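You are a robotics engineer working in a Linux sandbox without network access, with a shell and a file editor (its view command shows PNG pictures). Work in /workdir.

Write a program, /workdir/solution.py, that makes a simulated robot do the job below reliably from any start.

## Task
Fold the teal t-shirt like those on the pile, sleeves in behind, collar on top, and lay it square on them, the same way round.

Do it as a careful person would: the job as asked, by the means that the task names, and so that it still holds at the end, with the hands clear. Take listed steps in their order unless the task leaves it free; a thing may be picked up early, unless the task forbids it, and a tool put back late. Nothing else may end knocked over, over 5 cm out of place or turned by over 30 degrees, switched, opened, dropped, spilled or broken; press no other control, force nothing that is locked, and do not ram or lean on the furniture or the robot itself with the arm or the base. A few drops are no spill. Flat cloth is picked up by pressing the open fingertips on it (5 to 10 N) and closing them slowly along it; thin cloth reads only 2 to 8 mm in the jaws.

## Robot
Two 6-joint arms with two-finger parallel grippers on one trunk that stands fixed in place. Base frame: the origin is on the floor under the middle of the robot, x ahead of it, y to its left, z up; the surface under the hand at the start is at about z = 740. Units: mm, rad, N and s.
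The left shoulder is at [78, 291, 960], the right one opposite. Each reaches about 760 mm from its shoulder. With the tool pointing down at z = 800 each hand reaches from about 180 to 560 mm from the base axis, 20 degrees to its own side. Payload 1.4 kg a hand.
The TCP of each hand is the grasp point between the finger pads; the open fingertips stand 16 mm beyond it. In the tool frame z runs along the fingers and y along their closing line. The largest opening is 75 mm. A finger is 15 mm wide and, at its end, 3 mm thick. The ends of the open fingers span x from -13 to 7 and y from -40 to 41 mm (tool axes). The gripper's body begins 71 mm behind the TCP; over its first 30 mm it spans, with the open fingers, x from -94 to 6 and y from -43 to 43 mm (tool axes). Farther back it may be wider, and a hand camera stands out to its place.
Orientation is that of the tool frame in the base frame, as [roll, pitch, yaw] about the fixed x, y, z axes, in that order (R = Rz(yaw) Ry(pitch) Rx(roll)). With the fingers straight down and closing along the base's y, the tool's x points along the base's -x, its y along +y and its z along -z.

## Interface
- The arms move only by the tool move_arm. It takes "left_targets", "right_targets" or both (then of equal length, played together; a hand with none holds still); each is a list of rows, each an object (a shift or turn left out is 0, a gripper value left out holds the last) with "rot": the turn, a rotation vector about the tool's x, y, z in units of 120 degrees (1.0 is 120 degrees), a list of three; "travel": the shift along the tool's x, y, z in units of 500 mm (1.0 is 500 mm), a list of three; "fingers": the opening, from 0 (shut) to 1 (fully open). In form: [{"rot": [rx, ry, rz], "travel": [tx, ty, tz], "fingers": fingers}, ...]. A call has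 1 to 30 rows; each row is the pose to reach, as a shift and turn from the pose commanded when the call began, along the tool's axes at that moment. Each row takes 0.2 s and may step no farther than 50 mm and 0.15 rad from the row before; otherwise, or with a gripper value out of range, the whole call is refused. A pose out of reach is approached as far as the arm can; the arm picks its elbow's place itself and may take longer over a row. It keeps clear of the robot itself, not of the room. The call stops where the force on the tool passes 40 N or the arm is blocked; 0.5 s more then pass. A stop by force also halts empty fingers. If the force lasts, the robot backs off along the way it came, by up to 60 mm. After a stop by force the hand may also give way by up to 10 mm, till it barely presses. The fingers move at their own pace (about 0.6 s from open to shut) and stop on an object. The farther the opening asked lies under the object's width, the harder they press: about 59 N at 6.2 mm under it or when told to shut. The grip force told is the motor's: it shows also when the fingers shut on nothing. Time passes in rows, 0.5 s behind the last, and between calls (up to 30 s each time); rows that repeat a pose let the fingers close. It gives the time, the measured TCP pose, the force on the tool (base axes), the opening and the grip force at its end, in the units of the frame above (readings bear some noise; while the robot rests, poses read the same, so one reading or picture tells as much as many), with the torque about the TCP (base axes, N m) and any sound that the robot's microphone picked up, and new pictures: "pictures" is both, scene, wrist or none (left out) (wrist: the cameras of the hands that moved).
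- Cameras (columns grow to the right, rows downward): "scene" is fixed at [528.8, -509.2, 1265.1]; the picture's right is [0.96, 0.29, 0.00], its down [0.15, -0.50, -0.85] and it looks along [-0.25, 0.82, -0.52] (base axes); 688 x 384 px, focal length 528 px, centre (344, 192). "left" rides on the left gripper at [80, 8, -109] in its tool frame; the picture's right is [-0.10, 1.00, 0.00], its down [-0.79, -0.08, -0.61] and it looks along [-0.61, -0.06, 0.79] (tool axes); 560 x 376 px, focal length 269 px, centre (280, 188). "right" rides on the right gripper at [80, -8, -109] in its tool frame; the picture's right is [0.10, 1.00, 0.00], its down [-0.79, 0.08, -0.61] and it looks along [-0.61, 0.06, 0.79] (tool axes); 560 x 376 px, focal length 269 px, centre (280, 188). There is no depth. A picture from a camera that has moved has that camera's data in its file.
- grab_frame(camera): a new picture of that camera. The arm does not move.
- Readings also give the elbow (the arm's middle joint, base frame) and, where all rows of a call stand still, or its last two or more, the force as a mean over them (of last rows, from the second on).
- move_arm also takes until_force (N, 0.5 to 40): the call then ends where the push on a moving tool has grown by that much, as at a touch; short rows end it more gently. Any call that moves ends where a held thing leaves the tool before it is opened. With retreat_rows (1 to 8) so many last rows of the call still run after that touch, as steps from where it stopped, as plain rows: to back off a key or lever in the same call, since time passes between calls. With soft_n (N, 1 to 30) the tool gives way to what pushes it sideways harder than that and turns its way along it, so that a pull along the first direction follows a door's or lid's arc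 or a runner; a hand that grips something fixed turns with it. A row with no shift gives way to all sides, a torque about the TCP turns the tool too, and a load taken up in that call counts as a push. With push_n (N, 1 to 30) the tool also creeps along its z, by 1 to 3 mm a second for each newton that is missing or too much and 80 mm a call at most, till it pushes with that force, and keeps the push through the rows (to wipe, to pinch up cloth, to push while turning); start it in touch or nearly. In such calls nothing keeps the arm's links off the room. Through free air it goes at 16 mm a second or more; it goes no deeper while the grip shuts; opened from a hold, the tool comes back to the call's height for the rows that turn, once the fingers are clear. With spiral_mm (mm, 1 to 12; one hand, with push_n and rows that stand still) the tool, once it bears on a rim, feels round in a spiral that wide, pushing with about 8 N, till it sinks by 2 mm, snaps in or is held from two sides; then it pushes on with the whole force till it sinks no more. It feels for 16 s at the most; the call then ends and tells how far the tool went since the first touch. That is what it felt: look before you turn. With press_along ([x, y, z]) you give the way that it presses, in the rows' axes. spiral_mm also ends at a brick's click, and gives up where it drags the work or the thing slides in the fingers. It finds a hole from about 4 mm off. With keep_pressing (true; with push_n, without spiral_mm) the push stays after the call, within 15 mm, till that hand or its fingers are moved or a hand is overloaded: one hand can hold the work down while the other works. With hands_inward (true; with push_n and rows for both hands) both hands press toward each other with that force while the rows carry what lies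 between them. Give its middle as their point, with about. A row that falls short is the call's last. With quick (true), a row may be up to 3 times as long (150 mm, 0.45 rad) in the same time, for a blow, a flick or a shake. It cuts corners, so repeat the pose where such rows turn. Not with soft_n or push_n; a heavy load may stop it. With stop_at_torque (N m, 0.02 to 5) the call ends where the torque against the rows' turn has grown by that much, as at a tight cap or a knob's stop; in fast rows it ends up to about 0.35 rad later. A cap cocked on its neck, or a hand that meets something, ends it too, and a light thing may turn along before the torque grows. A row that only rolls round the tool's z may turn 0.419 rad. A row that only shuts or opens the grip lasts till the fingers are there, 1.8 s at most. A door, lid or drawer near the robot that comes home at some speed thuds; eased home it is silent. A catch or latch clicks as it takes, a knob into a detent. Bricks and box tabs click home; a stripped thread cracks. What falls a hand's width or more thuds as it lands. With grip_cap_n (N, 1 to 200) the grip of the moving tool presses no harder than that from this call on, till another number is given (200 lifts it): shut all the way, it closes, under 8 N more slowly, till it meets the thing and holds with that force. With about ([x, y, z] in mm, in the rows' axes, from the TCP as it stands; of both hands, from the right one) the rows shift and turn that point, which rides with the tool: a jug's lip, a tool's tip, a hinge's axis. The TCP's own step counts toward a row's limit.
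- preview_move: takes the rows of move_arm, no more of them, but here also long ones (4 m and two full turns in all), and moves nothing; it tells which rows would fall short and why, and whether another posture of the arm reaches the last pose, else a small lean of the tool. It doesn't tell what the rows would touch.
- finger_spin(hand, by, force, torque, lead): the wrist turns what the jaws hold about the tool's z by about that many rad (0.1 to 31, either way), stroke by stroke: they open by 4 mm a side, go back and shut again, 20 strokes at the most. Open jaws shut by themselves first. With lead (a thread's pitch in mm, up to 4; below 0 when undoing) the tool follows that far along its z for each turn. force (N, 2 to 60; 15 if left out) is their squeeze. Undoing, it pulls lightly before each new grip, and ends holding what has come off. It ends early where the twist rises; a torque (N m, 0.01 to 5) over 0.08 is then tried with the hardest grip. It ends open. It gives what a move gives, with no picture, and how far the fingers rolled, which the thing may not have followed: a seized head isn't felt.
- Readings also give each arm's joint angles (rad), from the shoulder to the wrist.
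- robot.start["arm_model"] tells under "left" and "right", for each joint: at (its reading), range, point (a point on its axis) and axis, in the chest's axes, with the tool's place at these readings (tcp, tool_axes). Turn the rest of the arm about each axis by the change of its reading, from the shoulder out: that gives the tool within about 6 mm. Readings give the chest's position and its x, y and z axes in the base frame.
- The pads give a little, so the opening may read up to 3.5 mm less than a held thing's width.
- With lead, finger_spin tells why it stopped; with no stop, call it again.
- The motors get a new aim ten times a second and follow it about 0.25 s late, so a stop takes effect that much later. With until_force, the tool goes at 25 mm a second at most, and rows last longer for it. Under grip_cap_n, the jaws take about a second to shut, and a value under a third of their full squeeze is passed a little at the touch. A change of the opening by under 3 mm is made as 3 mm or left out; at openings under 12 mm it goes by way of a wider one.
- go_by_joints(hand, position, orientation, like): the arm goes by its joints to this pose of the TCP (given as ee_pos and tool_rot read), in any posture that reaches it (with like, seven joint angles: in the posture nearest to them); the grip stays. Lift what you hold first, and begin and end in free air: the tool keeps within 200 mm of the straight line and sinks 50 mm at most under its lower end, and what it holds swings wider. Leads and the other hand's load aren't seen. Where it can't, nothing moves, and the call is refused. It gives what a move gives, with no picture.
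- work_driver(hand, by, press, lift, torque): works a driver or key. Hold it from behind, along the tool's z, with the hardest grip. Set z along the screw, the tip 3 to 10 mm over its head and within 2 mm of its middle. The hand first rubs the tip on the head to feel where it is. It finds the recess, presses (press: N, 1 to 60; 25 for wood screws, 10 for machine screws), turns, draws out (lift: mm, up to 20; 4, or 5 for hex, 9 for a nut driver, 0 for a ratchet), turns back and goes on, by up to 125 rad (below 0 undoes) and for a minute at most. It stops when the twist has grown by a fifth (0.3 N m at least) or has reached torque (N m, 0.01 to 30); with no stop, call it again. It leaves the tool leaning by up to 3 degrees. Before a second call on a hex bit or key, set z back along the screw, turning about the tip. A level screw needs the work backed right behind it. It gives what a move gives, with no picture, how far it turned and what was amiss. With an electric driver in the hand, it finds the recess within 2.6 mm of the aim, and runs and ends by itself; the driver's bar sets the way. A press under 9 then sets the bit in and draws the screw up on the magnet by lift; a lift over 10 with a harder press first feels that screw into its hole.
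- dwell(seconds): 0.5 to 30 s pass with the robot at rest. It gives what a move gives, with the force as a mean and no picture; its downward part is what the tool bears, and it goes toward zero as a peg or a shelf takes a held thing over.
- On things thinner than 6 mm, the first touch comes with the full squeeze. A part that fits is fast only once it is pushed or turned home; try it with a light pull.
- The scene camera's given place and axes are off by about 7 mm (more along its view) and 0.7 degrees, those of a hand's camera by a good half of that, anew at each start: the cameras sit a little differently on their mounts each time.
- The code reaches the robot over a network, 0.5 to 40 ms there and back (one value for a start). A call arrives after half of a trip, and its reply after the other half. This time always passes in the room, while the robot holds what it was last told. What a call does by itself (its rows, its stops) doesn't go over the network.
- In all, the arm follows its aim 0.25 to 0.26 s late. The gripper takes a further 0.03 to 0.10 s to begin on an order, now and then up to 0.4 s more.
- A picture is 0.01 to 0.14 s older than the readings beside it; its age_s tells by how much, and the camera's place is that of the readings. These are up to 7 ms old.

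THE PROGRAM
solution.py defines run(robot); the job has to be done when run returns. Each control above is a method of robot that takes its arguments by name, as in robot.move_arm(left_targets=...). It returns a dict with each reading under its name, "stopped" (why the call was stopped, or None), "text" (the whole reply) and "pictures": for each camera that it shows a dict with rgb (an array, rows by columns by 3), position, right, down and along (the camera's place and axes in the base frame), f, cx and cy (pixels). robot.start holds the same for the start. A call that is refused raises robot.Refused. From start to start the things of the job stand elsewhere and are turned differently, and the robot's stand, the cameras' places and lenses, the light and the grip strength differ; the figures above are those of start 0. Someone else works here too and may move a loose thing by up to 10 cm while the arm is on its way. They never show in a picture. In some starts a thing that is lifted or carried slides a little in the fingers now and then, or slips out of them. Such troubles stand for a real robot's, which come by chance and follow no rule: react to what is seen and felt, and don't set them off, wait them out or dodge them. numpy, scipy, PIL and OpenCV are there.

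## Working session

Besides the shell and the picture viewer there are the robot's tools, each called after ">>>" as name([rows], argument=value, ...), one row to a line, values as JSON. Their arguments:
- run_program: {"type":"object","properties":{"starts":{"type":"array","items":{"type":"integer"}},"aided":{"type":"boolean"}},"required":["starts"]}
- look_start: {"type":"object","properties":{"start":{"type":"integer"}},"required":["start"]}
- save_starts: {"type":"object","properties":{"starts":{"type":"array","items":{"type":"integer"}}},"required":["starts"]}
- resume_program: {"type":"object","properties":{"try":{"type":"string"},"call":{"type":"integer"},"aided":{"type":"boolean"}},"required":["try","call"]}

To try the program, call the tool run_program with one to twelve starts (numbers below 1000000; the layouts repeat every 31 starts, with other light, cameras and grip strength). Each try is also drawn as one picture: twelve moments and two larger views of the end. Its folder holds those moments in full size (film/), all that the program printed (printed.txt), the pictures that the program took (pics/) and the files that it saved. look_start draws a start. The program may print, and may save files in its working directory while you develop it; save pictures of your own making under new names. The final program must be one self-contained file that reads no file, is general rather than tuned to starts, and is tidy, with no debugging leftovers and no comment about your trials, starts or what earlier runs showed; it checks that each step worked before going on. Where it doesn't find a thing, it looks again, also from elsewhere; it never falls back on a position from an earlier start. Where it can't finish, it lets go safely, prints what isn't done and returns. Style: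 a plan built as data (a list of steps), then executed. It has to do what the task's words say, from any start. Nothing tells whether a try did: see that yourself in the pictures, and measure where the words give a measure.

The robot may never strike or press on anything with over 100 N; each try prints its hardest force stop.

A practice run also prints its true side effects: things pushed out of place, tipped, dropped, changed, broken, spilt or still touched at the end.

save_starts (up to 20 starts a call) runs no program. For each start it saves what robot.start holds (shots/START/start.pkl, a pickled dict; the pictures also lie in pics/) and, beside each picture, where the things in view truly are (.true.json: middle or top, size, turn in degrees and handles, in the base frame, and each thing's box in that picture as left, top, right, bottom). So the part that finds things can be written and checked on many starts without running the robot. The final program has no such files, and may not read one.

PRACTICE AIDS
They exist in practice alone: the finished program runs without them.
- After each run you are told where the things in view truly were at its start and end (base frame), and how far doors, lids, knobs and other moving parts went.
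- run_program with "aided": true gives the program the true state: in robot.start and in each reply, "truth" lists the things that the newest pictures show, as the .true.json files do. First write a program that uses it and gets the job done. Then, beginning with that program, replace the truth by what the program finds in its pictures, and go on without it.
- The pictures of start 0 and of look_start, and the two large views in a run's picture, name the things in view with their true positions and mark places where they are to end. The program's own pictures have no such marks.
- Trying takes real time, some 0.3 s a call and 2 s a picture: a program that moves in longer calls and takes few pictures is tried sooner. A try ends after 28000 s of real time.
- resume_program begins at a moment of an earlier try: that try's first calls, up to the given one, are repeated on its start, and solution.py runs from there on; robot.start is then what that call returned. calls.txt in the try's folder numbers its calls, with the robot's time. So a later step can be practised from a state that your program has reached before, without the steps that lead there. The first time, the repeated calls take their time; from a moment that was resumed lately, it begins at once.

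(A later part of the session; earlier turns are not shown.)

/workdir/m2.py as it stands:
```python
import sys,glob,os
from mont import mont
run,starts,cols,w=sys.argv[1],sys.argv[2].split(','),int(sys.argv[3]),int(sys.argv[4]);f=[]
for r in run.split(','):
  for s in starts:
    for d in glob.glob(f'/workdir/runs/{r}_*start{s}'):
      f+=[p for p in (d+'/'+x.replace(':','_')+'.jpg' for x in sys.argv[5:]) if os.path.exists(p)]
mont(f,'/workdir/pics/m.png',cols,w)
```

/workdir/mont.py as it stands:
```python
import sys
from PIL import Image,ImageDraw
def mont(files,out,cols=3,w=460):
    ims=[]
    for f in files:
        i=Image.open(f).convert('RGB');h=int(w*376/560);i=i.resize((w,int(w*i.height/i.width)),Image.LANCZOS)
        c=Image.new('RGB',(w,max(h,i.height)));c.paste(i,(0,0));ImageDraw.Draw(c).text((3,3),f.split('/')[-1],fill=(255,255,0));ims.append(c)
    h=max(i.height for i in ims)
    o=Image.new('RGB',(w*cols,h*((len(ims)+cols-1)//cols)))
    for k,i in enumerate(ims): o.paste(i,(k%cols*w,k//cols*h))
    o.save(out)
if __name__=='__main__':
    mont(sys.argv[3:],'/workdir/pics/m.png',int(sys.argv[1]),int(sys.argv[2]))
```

```bash
cd /workdir; for d in 020_start16 021_start8; do echo == $d; grep -v '^     {' runs/$d/log.txt | cut -c1-130; done; python3 m2.py 020,021 16,8 4 420 H1:left H2:left H3:left H3:right Hup:scene Hup:left H:left H:right
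```

```text
== 020_start16
[206.01094038  16.08157912 742.        ] -0.4068271002720625
H00 call 2 t=68.6 real 2 
    l tip [429. 106. 790.] err [ 4. -2.  8.] [-0. -1. -0.] F [1. 1. 2.] gap 59.7 0.0
    r tip [426. -84. 790.] err [ 2. -5.  8.] [-0. -1.  0.] F [ 1. -0.  1.] gap 59.7 0.1
H0 call 3 t=70.3 real 3 
    l tip [429. 106. 767.] err [ 4. -2. 14.] [-1. -1. -0.] F [-3.  1.  4.] gap 59.3 0.0
    r tip [425. -84. 770.] err [ 1. -5. 16.] [ 0. -1. -0.] F [-2. -2.  6.] gap 59.7 0.1
H1 call 4 t=75.3 real 13 
    l tip [429.  33. 776.] err [ 5. -2.  7.] [-0. -1.  0.] F [2. 0. 0.] gap 59.7 0.0
    r tip [429. -10. 781.] err [ 5. -4.  9.] [-0. -2. -0.] F [ 1. -1.  2.] gap 59.7 0.0
    own [[221, 40, 742], [226, -8, 741], [574, 57, 745], [559, -43, 741]] neck [637.0, 13.0, 742.0] top 778.0 0.41 
H2 call 5 t=77.6 real 23 
    l tip [420.  47. 766.] err [-4. -1. -2.] [-1.  1. -0.] F [-1.  0. -1.] gap 4.2 59.6
    r tip [420. -26. 766.] err [-4. -6. -4.] [ 0.  1. -0.] F [ 1. -1. -3.] gap 2.3 59.4
    own [[221, 40, 742], [226, -8, 741], [569, 57, 745], [556, -43, 741]] neck [633.0, 13.0, 742.0] top 782.0 0.44 
H3 call 6 t=79.2 real 30 
    l tip [422.  62. 856.] err [-2. -3. -4.] [ 1.  0. -0.] F [ 4.  0. -2.] gap 4.2 60.3
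    r tip [424. -37. 855.] err [ 0. -1. -5.] [-2.  0. -0.] F [ 3.  0. -2.] gap 1.9 59.7
    own [[277, 54, 742], [277, 3, 742], [521, 77, 750], [489, -13, 741]] neck [590.0, 42.0, 742.0] top 865.0 0.37 
Hup call 7 t=82.1 real 43 
    l tip [543.  60. 976.] err [-2. -4.  3.] [ 1. -0.  0.] F [-7. -0.  0.] gap 4.2 59.9
    r tip [543. -39. 977.] err [-1. -3.  4.] [-1. -1. -1.] F [-6.  1.  0.] gap 1.9 60.1
    own [[498, 48, 795], [514, -55, 780], [553, -6, 784], [543, 6, 832]] neck [610.0, 52.0, 790.0] top 980.0 0.18 
Hdown call 8 t=86.3 real 58 
    l tip [314.  55. 768.] err [ 0. -2.  3.] [-1. -0. -1.] F [ 2.  1. -2.] gap 4.2 59.7
    r tip [313. -31. 765.] err [-0. -5. -0.] [ 0. -0.  0.] F [ 3.  0. -2.] gap 1.9 60.3
    own [[449, 62, 745], [443, -83, 754], [505, -22, 742], [445, 11, 746]] neck [532.0, 46.0, 742.0] top 788.0 0.34 
H call 12 t=97.3 real 82 
    l tip [ 333.  171. 1030.] err [-0.  0.  0.] [-0.  0.  0.] F [ 3. -0.  2.] gap 74.5 0.0
    r tip [ 332. -144. 1028.] err [-2. -2. -1.] [-0.  0. -0.] F [1. 1. 0.] gap 74.9 0.0
    own [[449, 62, 745], [444, -84, 752], [506, -22, 742], [445, 11, 746]] neck [532.0, 46.0, 742.0] top 786.0 0.35 
== 021_start8
[194.5812558  -5.4542241 742.       ] 2.9656841736410073
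H00 call 2 t=58.7 real 2 
    l tip [409. 102. 789.] err [1. 3. 8.] [ 0. -1. -1.] F [-0.  1.  2.] gap 59.8 0.0
    r tip [423. -86. 794.] err [ 6.  1. 12.] [ 1. -2.  0.] F [-1. -0.  1.] gap 59.6 0.1
H0 call 3 t=60.5 real 3 
    l tip [408. 102. 768.] err [ 1.  3. 14.] [-1. -1. -0.] F [-3.  2.  6.] gap 59.6 0.0
    r tip [422. -86. 768.] err [ 4.  2. 14.] [ 1. -1. -0.] F [-1. -1.  4.] gap 59.4 0.2
H1 call 4 t=65.3 real 18 
    l tip [418.  30. 780.] err [7. 3. 9.] [-0. -2. -0.] F [-1.  1.  4.] gap 59.8 0.0
    r tip [421. -13. 783.] err [ 7.  2. 12.] [ 0. -2. -0.] F [ 0. -0.  1.] gap 59.6 0.1
    own [[216, 19, 742], [224, -29, 742], [573, 31, 741], [561, -34, 746]] neck [628.0, 17.0, 742.0] top 775.0 0.45 
H2 call 5 t=67.5 real 31 
    l tip [405.  43. 766.] err [-5.  3. -2.] [-0.  1. -0.] F [ 1.  1. -2.] gap 3.6 54.3
    r tip [413. -27. 772.] err [-1.  1.  3.] [ 1.  0. -0.] F [ 0. -1. -2.] gap 2.5 54.2
    own [[216, 18, 742], [224, -29, 742], [568, 31, 741], [554, -33, 745]] neck [619.0, 18.0, 742.0] top 783.0 0.46 
H3 call 6 t=69.1 real 42 
    l tip [407.  57. 854.] err [-3.  1. -5.] [ 1.  0. -0.] F [ 3. -1. -1.] gap 3.6 53.8
    r tip [416. -41. 861.] err [1. 3. 1.] [-0. -0.  0.] F [ 3.  0. -2.] gap 2.5 54.1
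    own [[270, 25, 742], [276, -21, 742], [509, 33, 741], [506, -15, 746]] neck [570.0, 36.0, 742.0] top 864.0 0.37 
Hup call 7 t=72.1 real 58 
    l tip [526.  61. 976.] err [-4. -1.  3.] [ 1. -0.  0.] F [-4.  0.  1.] gap 3.4 54.0
    r tip [535. -36. 983.] err [ 0.  2. 10.] [-0. -1. -0.] F [-6.  1. -0.] gap 2.5 53.9
    own [[501, 46, 785], [528, -57, 781], [548, -3, 809], [556, 52, 802]] neck [601.0, 38.0, 800.0] top 983.0 0.19 
Hdown call 8 t=76.3 real 81 
    l tip [302.  45. 766.] err [2. 3. 1.] [-1. -0. -1.] F [ 3.  1. -1.] gap 3.4 53.8
    r tip [306. -40. 770.] err [2. 1. 5.] [ 1. -0.  0.] F [ 2. -0. -2.] gap 2.5 54.0
    own [[454, 59, 747], [469, -58, 745], [468, -9, 741], [493, 48, 741]] neck [517.0, 36.0, 742.0] top 784.0 0.33 
H call 12 t=82.8 real 96 
    l tip [ 321.  164. 1029.] err [-2.  2. -0.] [ 0.  0. -0.] F [ 3. -2.  2.] gap 74.5 0.0
    r tip [ 321. -151. 1033.] err [-1. -0.  3.] [ 0.  0. -0.] F [ 1. -0. -0.] gap 75.1 0.0
    own [[454, 59, 747], [469, -58, 745], [468, -9, 741], [493, 48, 741]] neck [517.0, 36.0, 742.0] top 790.0 0.34 
```

View /workdir/pics/m.png

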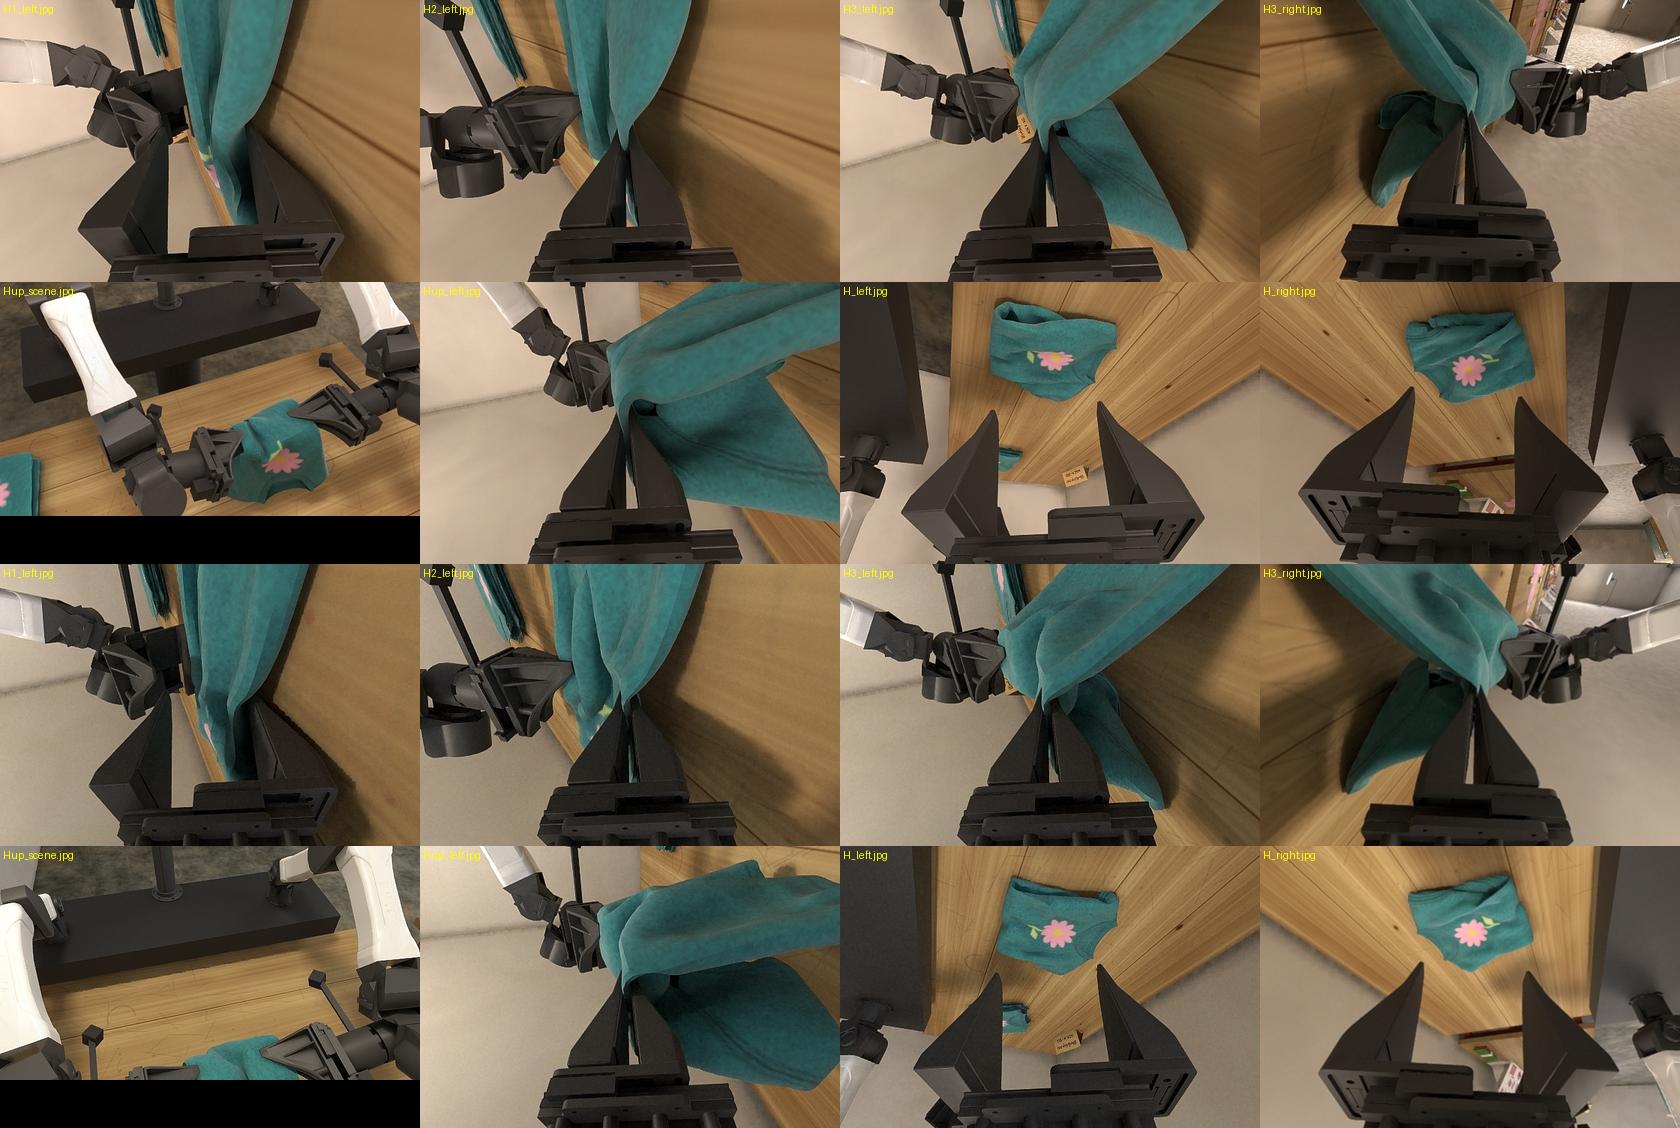

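```bash
cd /workdir && ls && cat lib0.py col.py lib1.py
```

```text
col.py
coldata.pkl
colfit.py
colfit2.py
colfit3.py
dry.py
e10.py
e11.py
e12.py
e13.py
e14.py
e15.py
e2.py
e3.py
e4.py
e5.py
e6.py
e7.py
e8.py
e9.py
f14.py
f5.py
f8.py
kin.py
lib0.py
lib1.py
log.txt
m2.py
mont.py
ov.py
pics
rect.py
runs
shots
solution.py
start0
t1.py
t2.py
top.py
import time, pickle
import numpy as np
import cv2
from scipy.spatial.transform import Rotation as Rot
HANDS=('left','right')
_log=open('log.txt','w')
def print(*a): _log.write(' '.join(str(x) for x in a)+'\n');_log.flush()
BASE={'left':np.array([60.,300]),'right':np.array([60.,-300])}
def ori(yaw,tilt=0,roll=0):
    # yaw: heading; tilt: fingers lean toward heading; roll>0: fingers lean to the left of heading
    return (Rot.from_euler('z',yaw,degrees=True)*Rot.from_euler('x',roll,degrees=True)*Rot.from_euler('y',-tilt,degrees=True)).as_matrix()@np.diag([-1.,1,-1])
def joints(h,p,R):
    W=np.asarray(p)-44*R[:,0]-166.4*R[:,2];d=W[:2]-BASE[h];r=np.hypot(*d);e=np.r_[d/r,0];n=np.array([-e[1],e[0],0])
    z=R[:,2];pitch=np.arctan2(z@e,z[2])%(2*np.pi);side=np.arcsin(z@n)
    a=r-20-74*np.sin(pitch);b=W[2]-960-74*np.cos(pitch);L=np.hypot(a,b)
    c=np.clip((L*L-264**2-252.2**2)/(2*264*252.2),-1,1);el=np.arccos(c)
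    q2=np.arctan2(a,b)-np.arctan2(252.2*np.sin(el),264+252.2*np.cos(el));q4=el+.24;q5=pitch-q2-q4
    x0=e*np.cos(pitch)-np.array([0,0,1])*np.sin(pitch);q7=np.arctan2(np.cross(x0,R[:,0])@z,x0@R[:,0])
    return L,q2,q4,q5,side,q7
def margin(h,p,R):
    L,q2,q4,q5,side,q7=joints(h,p,R)
    return min((516-L)/200,3.05-q4,1.536-abs(q5),1.53-abs(side),2.06-abs(q7),q2+1.5)
def unit(a): return np.array([np.cos(np.radians(a)),np.sin(np.radians(a)),0])
def tip2tcp(tip,R): return np.asarray(tip,float)-16*R[:,2]+3*R[:,0]
class Bot:
    def __init__(s,robot):
        s.r=robot;s.n=0;s.last=robot.start;s.sync();s.t0=time.time()
    def sync(s,hands=HANDS):
        if not hasattr(s,'cmd'): s.cmd={}
        for h in hands: s.cmd[h]=s.pose(h)
    def pose(s,h):
        return np.array(s.last[h+'_ee_pos'],float),Rot.from_euler('xyz',s.last[h+'_tool_rot']).as_matrix()
    def tip(s,h):
        p,R=s.pose(h);return p+16*R[:,2]-3*R[:,0]
    def shirt(s):
        for t in s.last.get('truth',[]):
            if 'own_corners' in t: return t
    def show(s,tag):
        l=s.last
        print(tag,'call',s.n,'t=%.1f real %.0f'%(l['clock'],time.time()-s.t0),l['stopped'] or '')
        for h in HANDS:
            print('   ',h[0],'tip',s.tip(h).round(0),'err',(s.pose(h)[0]-s.cmd[h][0]).round(0),np.degrees(Rot.from_matrix(s.pose(h)[1]@s.cmd[h][1].T).as_rotvec()).round(0),'F',np.round(l[h+'_wrist_force']),'gap',l[h+'_finger_gap'],l[h+'_grip_force'])
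        for c,p in (l.get('pictures') or {}).items(): cv2.imwrite('%s_%s.jpg'%(tag,c),p['rgb'][...,::-1])
        t=s.shirt()
        if t and l.get('pictures'): print('    own',np.array(t['own_corners'],int).tolist(),'neck',t['neck'],'top',t['top_z'],t['lies_open'],{k:v for k,v in t.items() if k not in('name','centre','corners','own_corners','neck','top_z','lies_open')} or '')
    def rows(s,h,poses,fing=None):
        p0,R0=s.cmd[h];out=[]
        for i,(p,R) in enumerate(poses):
            row={'travel':(R0.T@(p-p0)/500).tolist(),'rot':(Rot.from_matrix(R0.T@R).as_rotvec()/np.radians(120)).tolist()}
            if fing is not None: row['fingers']=float(fing[i] if np.ndim(fing) else fing)
            out.append(row)
        return out
    def path(s,keys,step=40,fing=None,hold=0,**kw):
        # keys: list of {hand:(tip,R)}
        hs=list(keys[0]);path={h:[] for h in hs};cur={h:s.cmd[h] for h in hs}
        for tg in keys:
            n=1;dl={}
            for h,(p,R) in tg.items():
                p0,R0=cur[h];R=R0 if R is None else R
                dl[h]=(tip2tcp(p,R)-p0,Rot.from_matrix(R0.T@R).as_rotvec())
                n=max(n,int(np.ceil(np.linalg.norm(dl[h][0])/step)),int(np.ceil(np.linalg.norm(dl[h][1])/.145)))
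            for h,(d,w) in dl.items():
                path[h]+=[(cur[h][0]+d*i/n,cur[h][1]@Rot.from_rotvec(w*i/n).as_matrix()) for i in range(1,n+1)];cur[h]=path[h][-1]
        for h in hs:
            path[h]+=[path[h][-1]]*hold
            m=[margin(h,*x) for x in path[h]]
            if min(m)<0: print('UNREACHABLE',h,np.round(m,2))
        return s.play(path,fing,**kw)
    def go(s,tg,**kw): return s.path([tg],**kw)
    def play(s,path,fing=None,**kw):
        n=len(next(iter(path.values())))
        for a in range(0,n,30):
            k=dict(kw)
            if a+30<n: k.pop('pictures',None)
            f=fing if fing is None or not np.ndim(fing) else fing[a:a+30]
            s.n+=1;s.last=s.r.move_arm(**{h+'_targets':s.rows(h,p[a:a+30],f) for h,p in path.items()},**k)
            for h,p in path.items(): s.cmd[h]=p[a:a+30][-1]
            x=[l for l in s.last['text'].split('\n') if not l.startswith(('clock','left_','right_','chest','left joints','right joints','stops so far'))]
            if x: print('NOTE',x)
            if s.last['stopped'] or any('commanded pose is now' in l or 'out of reach' in l for l in x): s.sync(path);break
        return s.last
    def pinch(s,h,n=7,**kw):
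        R=s.cmd[h][1]
        s.play({h:[s.cmd[h]]*6},fing=[s.last[h+'_finger_gap']/75]*4+[0,0],push_n=n,press_along=(R.T@[0,0,-1.]).tolist(),**kw)
        s.cmd[h]=(np.r_[s.cmd[h][0][:2],s.pose(h)[0][2]-5],R)
def frame(t):
    c=np.array(t['own_corners']);o=(c[0]+c[1])/2;d=np.array(t['neck'])-o;a=np.degrees(np.arctan2(d[1],d[0]));o[2]=740
    return o,a
def best(h,tip,yaw,t0=0,r0=0,wt=1,wr=1,m=.1):
    c=sorted(((wt*(t-t0)**2+wr*(r-r0)**2,t,r) for t in range(-50,76,5) for r in range(-75,76,5)))
    for _,t,r in c:
        R=ori(yaw,t,r)
        if margin(h,tip2tcp(tip,R),R)>m: return np.array(tip,float),R
    print('NO POSE',h,tip,yaw)
    return np.array(tip,float),ori(yaw,t0,r0)
IDS={529: 0, 820: 1, 178: 2, 420: 3, 619: 4, 211: 5, 120: 6, 734: 7, 722: 8, 678: 9, 599: 10, -103: 11, 330: 12, 749: 13, 118: 14, 660: 15, 796: 16, 716: 17, 522: 18, 754: 19, 167: 20, 486: 21, 729: 22, 452: 23, 180: 24, 548: 25, 818: 26, 744: 27, 394: 28, 720: 29, 797: 30}
Z=np.array([0,0,1.])
def sid(robot): return IDS.get(round(robot.start.get('pictures',{}).get('scene',{'position':[0]})['position'][0]),-1)

def settle(b,tg,**kw):
    # one correction by the measured error
    for h in tg: b.cmd[h]=b.pose(h)
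    return b.go(tg,**kw)
def pinch2(b,hs,n=7,**kw):
    al=np.mean([b.cmd[h][1].T@[0,0,-1.] for h in hs],0);g=b.last[hs[0]+'_finger_gap']/75
    b.play({h:[b.cmd[h]]*8 for h in hs},fing=[g]*6+[0,0],push_n=n,press_along=(al/np.linalg.norm(al)).tolist(),**kw)
    for h in hs: b.cmd[h]=(np.r_[b.cmd[h][0][:2],b.pose(h)[0][2]-12],b.cmd[h][1])
def look(b,tag,fing=1,**kw):
    b.go({'left':([330,230,1010],ori(-10,8)),'right':([330,-60,1010],ori(10,8))},step=48,fing=fing,hold=1,pictures='both');b.show(tag);b.sync()

def pinch3(b,tg,op=.55,depth=18,shut=None,**kw):
    """tg: hand->(tip on the surface,R); hands already near"""
    b.go({h:(p+22*Z,R) for h,(p,R) in tg.items()},fing=op,step=45,hold=1)
    for h in tg:
        e=b.pose(h)[0]-b.cmd[h][0];b.cmd[h]=(b.cmd[h][0]+[e[0]*.7,e[1]*.7,0],b.cmd[h][1])
    b.go({h:(p-depth*Z,R) for h,(p,R) in tg.items()},fing=op,step=14,hold=1);b.show('press')
    b.play({h:[b.cmd[h]] for h in tg},fing=0,**(shut or {}),**kw);b.show('pinch')

def aim(h,pos,at,row=110):
    pos=np.array(pos,float);at=np.array(at,float);d=at-pos;yaw=np.degrees(np.arctan2(d[1],d[0]));bst=None
    for t in range(-10,100,3):
        R=ori(yaw,t);c=tip2tcp(pos,R)+R@[80,0,-109];e=at-c
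        r=188+269*(e@(R@[-.79,0,-.61]))/max(1,e@(R@[-.61,0,.79]))
        if margin(h,tip2tcp(pos,R),R)>.05 and (bst is None or abs(r-row)<bst[0]): bst=(abs(r-row),R)
    return pos,bst[1]
def cur(b,h): return (b.cmd[h][0]+16*b.cmd[h][1][:,2]-3*b.cmd[h][1][:,0],None)
def release(b,tg,op=.3,up=70):
    b.play({h:[b.cmd[h]] for h in tg},fing=op)
    b.go({h:(cur(b,h)[0]-25*b.cmd[h][1][:,2]+(up-25)*Z,None) for h in tg},step=35)
def snap(b,tag,cams=('left','right','scene')):
    for c in cams:
        b.last=b.r.grab_frame(camera=c);b.n+=1
        cv2.imwrite('%s_%s.jpg'%(tag,c),b.last['pictures'][c]['rgb'][...,::-1])
from scipy.optimize import least_squares
SPH=np.array([[0,-4,37,1,22],[0,-4,-37,1,22],[0,-81,52,-60,26],[0,-81,-52,-60,26],[0,-1,59,-54,19],[0,-1,-59,-54,19],[0,-43,0,-155,43],[0,90,0,-121,21],[1,-3,0,-9,46],[1,-66,0,-4,49],[1,-2,0,-69,61],[2,-8,0,221,55],[2,-24,0,163,46],[2,-51,0,25,93],[3,3,0,172,55]],float)
def spheres(h,p,R):
    L,q2,q4,q5,side,q7=joints(h,p,R)
    W=p-44*R[:,0]-166.4*R[:,2];d=W[:2]-BASE[h];e=np.r_[d/np.hypot(*d),0];n=np.array([-e[1],e[0],0])
    def fr(o,a): return np.array([e*np.cos(a)-Z*np.sin(a),n,e*np.sin(a)+Z*np.cos(a),o]).T
    S=np.r_[BASE[h],960]+20*e;up=fr(S,q2)
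    F=np.array([np.c_[R,p],fr(W,q2+q4+q5),fr(S+264*up[:,2],q2+q4-.24),up])
    c=np.einsum('kij,kj->ki',F[SPH[:,0].astype(int)],np.c_[SPH[:,1:4],np.ones(len(SPH))])
    return c,np.array([(516-L),200*(3.05-q4),200*(1.536-abs(q5)),200*(1.53-abs(side)),200*(2.06-abs(q7)),200*(q2+1.5)])
def gaps(poses):
    out=[];cs=[]
    for h,(p,R) in poses.items():
        c,ik=spheres(h,p,R);cs.append(c);c=c[:11]
        q=np.c_[c[:,0]-154,c[:,2]-854,abs(c[:,1])-427];beam=np.linalg.norm(np.maximum(q,0),axis=1)+np.minimum(q.max(1),0)
        col=np.linalg.norm([c[:,0]-44,abs(c[:,1])-300,np.maximum(c[:,2]-968,0)],axis=0)-63
        out+=[ik.min(),(np.minimum(beam,col)-SPH[:11,4]).min(),(c[2:,2]-SPH[2:11,4]).min()-700]
    if len(cs)==2: out.append((np.linalg.norm(cs[0][:,None]-cs[1],axis=-1)-SPH[:,4]-SPH[:,4,None]+21).min()-10)
    return np.array(out)
def solve(want,w=(2,1,1),need=15,x0=None):
    """want: hand->(tip,yaw,tilt,roll)"""
    hs=list(want);a0=np.array([want[h][1:4] for h in hs],float).ravel();W=np.tile(w,len(hs)) if len(w)==3 else np.array(w)
    def P(x):
        Rs=[ori(*x[3*i:3*i+3]) for i in range(len(hs))];return {h:(tip2tcp(want[h][0],R),R) for h,R in zip(hs,Rs)}
    r=least_squares(lambda x:np.r_[W*(x-a0)/10,np.minimum(gaps(P(x))-need,0)],a0 if x0 is None else x0,diff_step=None,x_scale=10,xtol=1e-3,ftol=1e-3,max_nfev=40)
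    return r.x,gaps(P(r.x))
def ang(d): return np.degrees(np.arctan2(d[1],d[0]))
def angles(R):
    y,r,t=Rot.from_matrix(R@np.diag([-1.,1,-1])).as_euler('ZXY',degrees=True);return np.array([y,-t,r])
def state(b,h):
    p,R=b.cmd[h];return np.r_[p+16*R[:,2]-3*R[:,0],angles(R)]
def topose(x):
    R=ori(*x[3:]);return tip2tcp(x[:3],R),R
def fit(want,fixed,free,x0=None,need=15):
    hs=list(want);a0=np.concatenate([want[h] for h in hs]).astype(float);idx=np.array([6*i+j for i in range(len(hs)) for j in range(0 if free else 3,6)])
    W=np.tile([.03,.03,.03,.2,.1,.1],len(hs))[idx]
    def full(d):
        x=a0.copy();x[idx]+=d;return x
    def G(d):
        x=full(d);return gaps({**fixed,**{h:topose(x[6*i:6*i+6]) for i,h in enumerate(hs)}})
    d=np.zeros(len(idx))
    if G(d).min()<need:
        d=least_squares(lambda d:np.r_[W*(d-5),np.minimum(G(d-5)-need,0)],(d if x0 is None else x0)+5,xtol=1e-3,ftol=1e-3,max_nfev=30).x-5
    x=full(d);return {h:x[6*i:6*i+6] for i,h in enumerate(hs)},d,G(d)
def mv(b,keys,step=25,free=False,hold=0,tag=None,**kw):
    if isinstance(keys,dict): keys=[keys]
    hs=list(keys[0]);fixed={h:b.cmd[h] for h in HANDS if h not in hs}
    cur={h:state(b,h) for h in hs};path={h:[b.cmd[h]] for h in hs};d=None;worst=99
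    for k in keys:
        k={h:np.r_[k[h][0],k[h][1:]] if len(k[h])==4 else np.array(k[h],float) for h in hs}
        k=fit(k,fixed,free)[0]
        n=int(np.ceil(max(max(np.linalg.norm((k[h]-cur[h])[:3])/step,np.linalg.norm((k[h]-cur[h])[3:])/7.5) for h in hs)+1e-6))
        for i in range(1,n+1):
            x,d,g=fit({h:cur[h]+(k[h]-cur[h])*i/n for h in hs},fixed,free,d)
            if g.min()<worst: worst=g.min();wg=np.r_[g,np.concatenate(list(x.values()))]
            P={h:topose(x[h]) for h in hs};D={h:(P[h][0]-path[h][-1][0],Rot.from_matrix(path[h][-1][1].T@P[h][1]).as_rotvec()) for h in hs}
            m=max(1,int(np.ceil(max(max(np.linalg.norm(a)/49,np.linalg.norm(w)/.148) for a,w in D.values()))))
            for h in hs:
                p0,R0=path[h][-1];path[h]+=[(p0+D[h][0]*j/m,R0@Rot.from_rotvec(D[h][1]*j/m).as_matrix()) for j in range(1,m+1)]
        cur=k
    if worst<5: print('TIGHT',tag,wg.round())
    r=b.play({h:p[1:]+[p[-1]]*hold for h,p in path.items()},**kw)
    if tag: b.show(tag);print('    ',{h:state(b,h).round().tolist() for h in hs})
    return r
def up(k,z): return {h:(np.asarray(v[0])+z*Z,*v[1:]) for h,v in k.items()}
def pinch(b,k,op=.55,depth=18,tag='pinch'):
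    k=fit({h:np.r_[np.asarray(v[0])-depth*Z,v[1:]] for h,v in k.items()},{h:b.cmd[h] for h in HANDS if h not in k},False)[0]
    k={h:(v[:3]+depth*Z,*v[3:]) for h,v in k.items()}
    mv(b,up(k,110),45,free=True,fing=op)
    mv(b,up(k,22),40,fing=op,hold=1)
    for h in k:
        e=b.pose(h)[0]-b.cmd[h][0];b.cmd[h]=(b.cmd[h][0]+[e[0]*.7,e[1]*.7,0],b.cmd[h][1])
    mv(b,up(k,-depth),14,fing=op,hold=1)
    b.play({h:[b.cmd[h]] for h in k},fing=0,pictures='both');b.show(tag)
def letgo(b,hs,op=.3,back=30,z=90):
    b.play({h:[b.cmd[h]] for h in hs},fing=op)
    k={h:state(b,h)+np.r_[-back*b.cmd[h][1][:,2],0,0,0] for h in hs}
    mv(b,k,20);mv(b,{h:v+[0,0,z,0,0,0] for h,v in k.items()},40,free=True)
def view(b,tag,l=(400,150,1000),r=(400,-150,1000)):
    mv(b,{'left':(l,-10,12,0),'right':(r,10,12,0)},48,free=True,fing=1,hold=1,pictures='both',tag=tag);b.sync()
def aimed(at,yaw,dist=300,H=400):
    t=np.degrees(np.arctan2(dist,H))-19;R=ori(yaw,t);c=np.r_[at[0],at[1],740+H]-dist*unit(yaw)
    return (c-R@[83,0,-125],yaw,t,0)
def see(b,tag,at,yl=-60,yr=60,dist=300,H=380):
    mv(b,{'left':aimed(at,yl,dist,H),'right':aimed(at,yr,dist,H)},48,free=True,fing=1,hold=1,pictures='both',tag=tag);b.sync()
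```

```bash
cd /workdir && cat f14.py e14.py e15.py e11.py top.py m2.py dry.py
```

```text
UH,US,V=30,392,92
def loc(o,a,u,v=0,z=0): return np.r_[o[:2],740.+z]+u*unit(a)+v*unit(a+90)
def prepull(b,o,a):
    d=o[0]-225
    if d<25: return
    k=lambda x,z,e=0:{'left':(loc(o,a,28,110+e,z)-x*unit(a*.6),a,0,0),'right':(loc(o,a,28,-110-e,z)-x*unit(a*.6),a,0,0)}
    k2=lambda x,z,e=0:{h:(v[0],a+(-60 if h=='left' else 60),0,0) for h,v in k(x,z,e).items()}
    pinch(b,k(0,0),op=.45,tag='Ppinch')
    mv(b,[k(5,20,8),k(d,20,8),k(d+5,6,8)],20,fing=0,hold=1,pictures='both',tag='Ppull')
    letgo(b,HANDS);see(b,'P',loc(o,a,200),-30,30)
def side(b,s,o,a,o2,a2,tag):
    far,near=('left','right') if s>0 else ('right','left')
    def ln(i,z,r=0,e=3,k=0):
        oo=o+(o2-o)*k;aa=a+(a2-a)*k
        return {far:(loc(oo,aa,US+e,s*(V-i),z),aa,tf,-s*r),near:(loc(oo,aa,UH-e,s*(V-i),z),aa,-8,-s*r*.5)}
    tf=20;tf=fit({h:np.r_[v[0],v[1:]] for h,v in ln(0,-18).items()},{},False)[0][far][4];print('tf',tf)
    pinch(b,ln(0,0,0,0),tag=tag+'pinch')
    mv(b,[ln(15,70),ln(70,150),ln(150,190)],30,hold=2,fing=0,pictures='both',tag=tag+'up')
    mv(b,[ln(150,160,12),ln(60,75,25),ln(10,40,25),ln(0,30,25,k=1),ln(-15,8,25,k=1)],22,hold=1,fing=0,pictures='both',tag=tag+'down')
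    letgo(b,HANDS);see(b,tag,loc(o2,a2,220))
def half(b,o,a,h=235,ins=50,roll=60,op=.8,U=216):
    def ln(x,z,v,r=roll,aa=a):
        c=loc(o,a,U+x,0,z);w=v*unit(aa+90)
        return {'left':(c+w,aa,0,-r),'right':(c-w,aa,0,r)}
    dz,dv=37.5*op*np.sin(np.radians(roll)),37.5*op*np.cos(np.radians(roll))
    E=96
    mv(b,ln(0,130,E+30),45,free=True,fing=op)
    mv(b,[ln(0,dz+15,E+25-dv),ln(0,dz-8,E+18-dv)],20,fing=op,hold=1,tag='H0')
    v=E-ins-dv+12
    mv(b,ln(0,dz-8,v),10,fing=op,hold=1,pictures='both',tag='H1')
    mv(b,ln(0,dz,v),10,fing=0,hold=4,pictures='both',tag='H2')
    v+=10
    mv(b,[ln(0,120,v,75),ln(20,h,v,80),ln(120,h+5,v,80)],25,fing=0,hold=2,pictures='both',tag='Hup')
    mv(b,[ln(115,h-25,v,80),ln(-20,90,v,72),ln(-90,40,v,62),ln(-110,25,v,58)],22,fing=0,hold=1,pictures='both',tag='Hdown')
    letgo(b,HANDS,.2,70);see(b,'H',loc(o,a,U))
def shirtframe(b,s):
    t=b.shirt();c=np.array(t['own_corners']);h,sl=(c[1],c[2]) if s>0 else (c[0],c[3])
    a=ang(sl-h)+s*13.9;o=h+s*166.5*unit(a+90);o[2]=740;print('frame',o,a);return o,a
def strip(b):
    o,a=frame(b.shirt());prepull(b,o,a)
    o,a=frame(b.shirt());ys=[loc(o,a,u)[1] for u in (UH,US)];s=1 if sum(ys)<0 else -1
    o2=np.array([np.clip(o[0],215,235),s*max(0,max(s*y for y in ys)),740]);print('first',s,o,a,o2)
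    side(b,s,o,a,o2,0,'A')
    o,a=shirtframe(b,s);side(b,-s,o,a,o,a,'B')
    t=b.shirt();n=np.array(t['neck']);c=np.array(t['own_corners']);a=ang(n-(c[0]+c[1])/2)
    return n-434*unit(a),a
def run(robot):
    b=Bot(robot);o,a=strip(b);half(b,o,a)
def stripframe(b):
    t=b.shirt();n=np.array(t['neck']);c=np.array(t['own_corners']);a=ang(n-(c[0]+c[1])/2);return n-434*unit(a),a
def half(b,o,a,h=228,ins=55,roll=52,op=.8,U=218,rl=80):
    dzs={h:0 for h in HANDS}
    def ln(x,z,v,r=roll,aa=a):
        c=loc(o,a,U+x,0,z);w=v*unit(aa+90)
        return {'left':(c+w+dzs['left']*Z,aa,0,-r),'right':(c-w+dzs['right']*Z,aa,0,r)}
    dz,dv=37.5*op*np.sin(np.radians(roll)),37.5*op*np.cos(np.radians(roll))
    E=94
    mv(b,ln(0,130,E+30),45,free=True,fing=op)
    mv(b,ln(0,dz+18,E+18-dv),25,fing=op,hold=1,tag='H00')
    mv(b,ln(0,dz-10,E+18-dv),6,fing=op,hold=1,tag='H0')
    for k in HANDS: dzs[k]=b.tip(k)[2]-740-dz
    v=E-ins-dv
    mv(b,[ln(0,dz-3,E+14-dv),ln(0,dz-3,E-dv-15),ln(0,dz+2,E-dv-25),ln(0,dz+2,v)],4.5,fing=op,hold=1,pictures='both',tag='H1')
    v=E-ins-5
    mv(b,ln(0,dz,v),4,fing=0,hold=4,pictures='both',tag='H2')
    for k in HANDS: dzs[k]=0
    v+=16
    mv(b,[ln(0,120,v,70)],25,fing=0,hold=1,pictures='both',tag='H3')
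    mv(b,[ln(20,h,v,rl),ln(120,h+5,v,rl)],25,fing=0,hold=2,pictures='both',tag='Hup')
    mv(b,[ln(115,h-25,v,rl),ln(-20,90,v,72),ln(-90,40,v,58),ln(-110,25,v-8,52)],22,fing=0,hold=1,pictures='both',tag='Hdown')
    letgo(b,HANDS,.2,70);see(b,'H',loc(o,a,U))
def run(robot):
    b=Bot(robot);o,a=stripframe(b);print(o,a);half(b,o,a)
def clamp(b,h,edge,a,roll=45,op=.8,ins=35,tilt=10,s=1):
    # edge point on table; a: heading; cloth lies to side s (1 = left of heading)
    w=s*unit(a+90);R=ori(a,tilt,s*roll);off=R[:,1]*op*37.5*(1 if R[2,1]>0 else -1)
    k=lambda x,z:{h:(edge+x*w+z*Z+off,a,tilt,s*roll)}
    mv(b,k(-25,90),45,free=True,fing=op);mv(b,[k(-25,15),k(-20,-8)],20,fing=op,hold=1,tag='c0')
    mv(b,k(ins,-8),12,fing=op,hold=1,pictures='both',tag='c1')
    mv(b,{h:(edge+ins*w+10*Z,a,tilt,s*roll)},8,fing=0,hold=3,pictures='both',tag='c2')
    return edge+ins*w
def run(robot):
    b=Bot(robot);a=25
    mv(b,{'left':([600,250,860],-100,50,0)},48,free=True,fing=1)
    p=clamp(b,'right',np.array([515,-118,740.]),a+5);w=unit(a+90)
    for i,z in enumerate((50,80,110)):
        mv(b,{'right':(p+z*Z-15*(i+1)*w,a+5,10,55)},15,fing=0,hold=1,pictures='both',tag='l%d'%i);snap(b,'l%d'%i,['left'])
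    mv(b,{'right':([430,-330,740+95],10,0,55)},20,fing=0,hold=1,pictures='both',tag='m0')
    mv(b,{'left':([430,50,950],-90,50,0)},48,free=True,fing=1,pictures='both',tag='m0')
    mv(b,{'right':([400,-420,740+85],0,0,55)},20,fing=0,hold=1,pictures='both',tag='m1');snap(b,'m1',['left'])
    mv(b,{'right':([385,-530,740+58],0,0,55)},20,fing=0,hold=1,pictures='both',tag='m2');snap(b,'m2',['left'])
    letgo(b,['right'],.5,50);view(b,'end',(400,0,1000),(420,-420,1020))
import sys,glob,numpy as np,cv2
from rect import *
def top(f,cx,cy,z=752,half=230,s=.85):
    c=load(f);o=ortho(c,z,(cx-half,cx+half),(cy-half,cy+half),s)
    for g in range(-1000,1000,50):
        r=int((cx+half-g)/s);k=int((cy+half-g)/s)
        for q in range(-1000,1000,50):
            cv2.circle(o,(int((cy+half-q)/s),r),1,(255,255,0),-1)
    cv2.putText(o,f.split('/')[-3]+' '+f.split('/')[-1],(4,14),0,.45,(255,255,255),1);return o
if __name__=='__main__':
    d=sys.argv[1];cx,cy=float(sys.argv[2]),float(sys.argv[3]);z=float(sys.argv[4]) if len(sys.argv)>4 else 752
    r=[top(sorted(glob.glob(f'runs/{d}/pics/*_{c}.png'))[-1][:-4],cx,cy,z) for c in('scene','left','right')]
    Image.fromarray(np.hstack(r)).save('pics/m.png')
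import sys,glob,os
from mont import mont
run,starts,cols,w=sys.argv[1],sys.argv[2].split(','),int(sys.argv[3]),int(sys.argv[4]);f=[]
for r in run.split(','):
  for s in starts:
    for d in glob.glob(f'/workdir/runs/{r}_*start{s}'):
      f+=[p for p in (d+'/'+x.replace(':','_')+'.jpg' for x in sys.argv[5:]) if os.path.exists(p)]
mont(f,'/workdir/pics/m.png',cols,w)
import sys,pickle,json,numpy as np
exec(open('/workdir/solution.py').read())
class Fake:
    def __init__(s,n):
        s.start=pickle.load(open(f'/workdir/shots/{n}/start.pkl','rb'));s.start['truth']=json.load(open(f'/workdir/shots/{n}/pics/000_scene.true.json'))['things'];s.c=dict(s.start)
    def move_arm(s,**k):
        s.c=dict(s.c);s.c['pictures']={}
        for h in HANDS:
            if h+'_targets' in k:
                r=k[h+'_targets'][-1];R=Rot.from_euler('xyz',s.c[h+'_tool_rot'])
                s.c[h+'_ee_pos']=s.c[h+'_ee_pos']+R.apply(np.array(r['travel'])*500);s.c[h+'_tool_rot']=(R*Rot.from_rotvec(np.array(r['rot'])*np.radians(120))).as_euler('xyz');n=len(k[h+'_targets'])
        s.c['clock']+=.2*n+.5
        return s.c
snap=lambda *a,**k:None
Bot.show=lambda s,t:print(t,round(s.last['clock'],1))
f=Fake(int(sys.argv[1]))
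if len(sys.argv)>2:
    t=f.start['truth'][0];t['own_corners']=[[330,-150,742]]*4;t['neck']=[506,246,742.]
run(f)
```

```bash
cd /workdir && python3 top.py 020_start16 400 20 && cp pics/m.png pics/m1.png && python3 top.py 021_start8 400 20 && python3 -c "
from PIL import Image;import numpy as np
Image.fromarray(np.vstack([np.array(Image.open('pics/m1.png')),np.array(Image.open('pics/m.png'))])).save('pics/m.png')"; cat rect.py; ls runs
```

```text
import json,pickle,numpy as np,cv2,sys
from PIL import Image
def proj(c,P):
    d=np.asarray(P,float)-np.array(c['position']);z=d@np.array(c['along'])
    return np.stack([c['cx']+c['f']*(d@np.array(c['right']))/z,c['cy']+c['f']*(d@np.array(c['down']))/z],-1),z
def ortho(c,z=742,x=(50,950),y=(-800,600),s=2):
    X,Y=np.meshgrid(np.arange(x[1],x[0],-s),np.arange(y[1],y[0],-s),indexing='ij')
    uv,d=proj(c,np.stack([X,Y,0*X+z],-1));uv[d<0]=-1
    return cv2.remap(c['rgb'],uv[...,0].astype('f4')-.5,uv[...,1].astype('f4')-.5,cv2.INTER_LINEAR)
def load(f):
    c=json.load(open(f+'.json'));c['rgb']=np.array(Image.open(f+'.png').convert('RGB'));return c
if __name__=='__main__':
    rows=[]
    for s in (4,16,17,27):
        d=pickle.load(open(f'shots/{s}/start.pkl','rb'))['pictures']
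        t=json.load(open(f'shots/{s}/pics/000_scene.true.json'))['things']
        r=[]
        for c in ('scene','left','right'):
            o=ortho(d[c],s=2.8)
            for p in t[0]['own_corners']+[t[0]['neck']]: cv2.circle(o,(int((600-p[1])/2.8),int((950-p[0])/2.8)),2,(255,0,0),-1)
            for p in ((60,300),(60,-300)): cv2.circle(o,(int((600-p[1])/2.8),int((950-p[0])/2.8)),int(530/2.8),(255,255,0),1)
            r.append(o)
        rows.append(np.hstack(r))
    Image.fromarray(np.vstack(rows)).save('pics/m.png')
002_start1
004_start0
005_start0
005_start10
006_start10
007_start12
007_start16
007_start17
007_start30
008_start0
008_start15
008_start20
008_start23
009_start0
009_start18
009_start20
009_start23
010_start0
011_start10
011_start11
011_start12
011_start15
011_start20
011_start8
012_start0
012_start1
012_start2
012_start3
012_start5
012_start7
013_start0
014_start0
015_start0
016_start0
017_start20
018_start0
019_start0
019_start10
019_start11
019_start12
019_start15
019_start16
019_start20
019_start8
020_start16
021_start8
```

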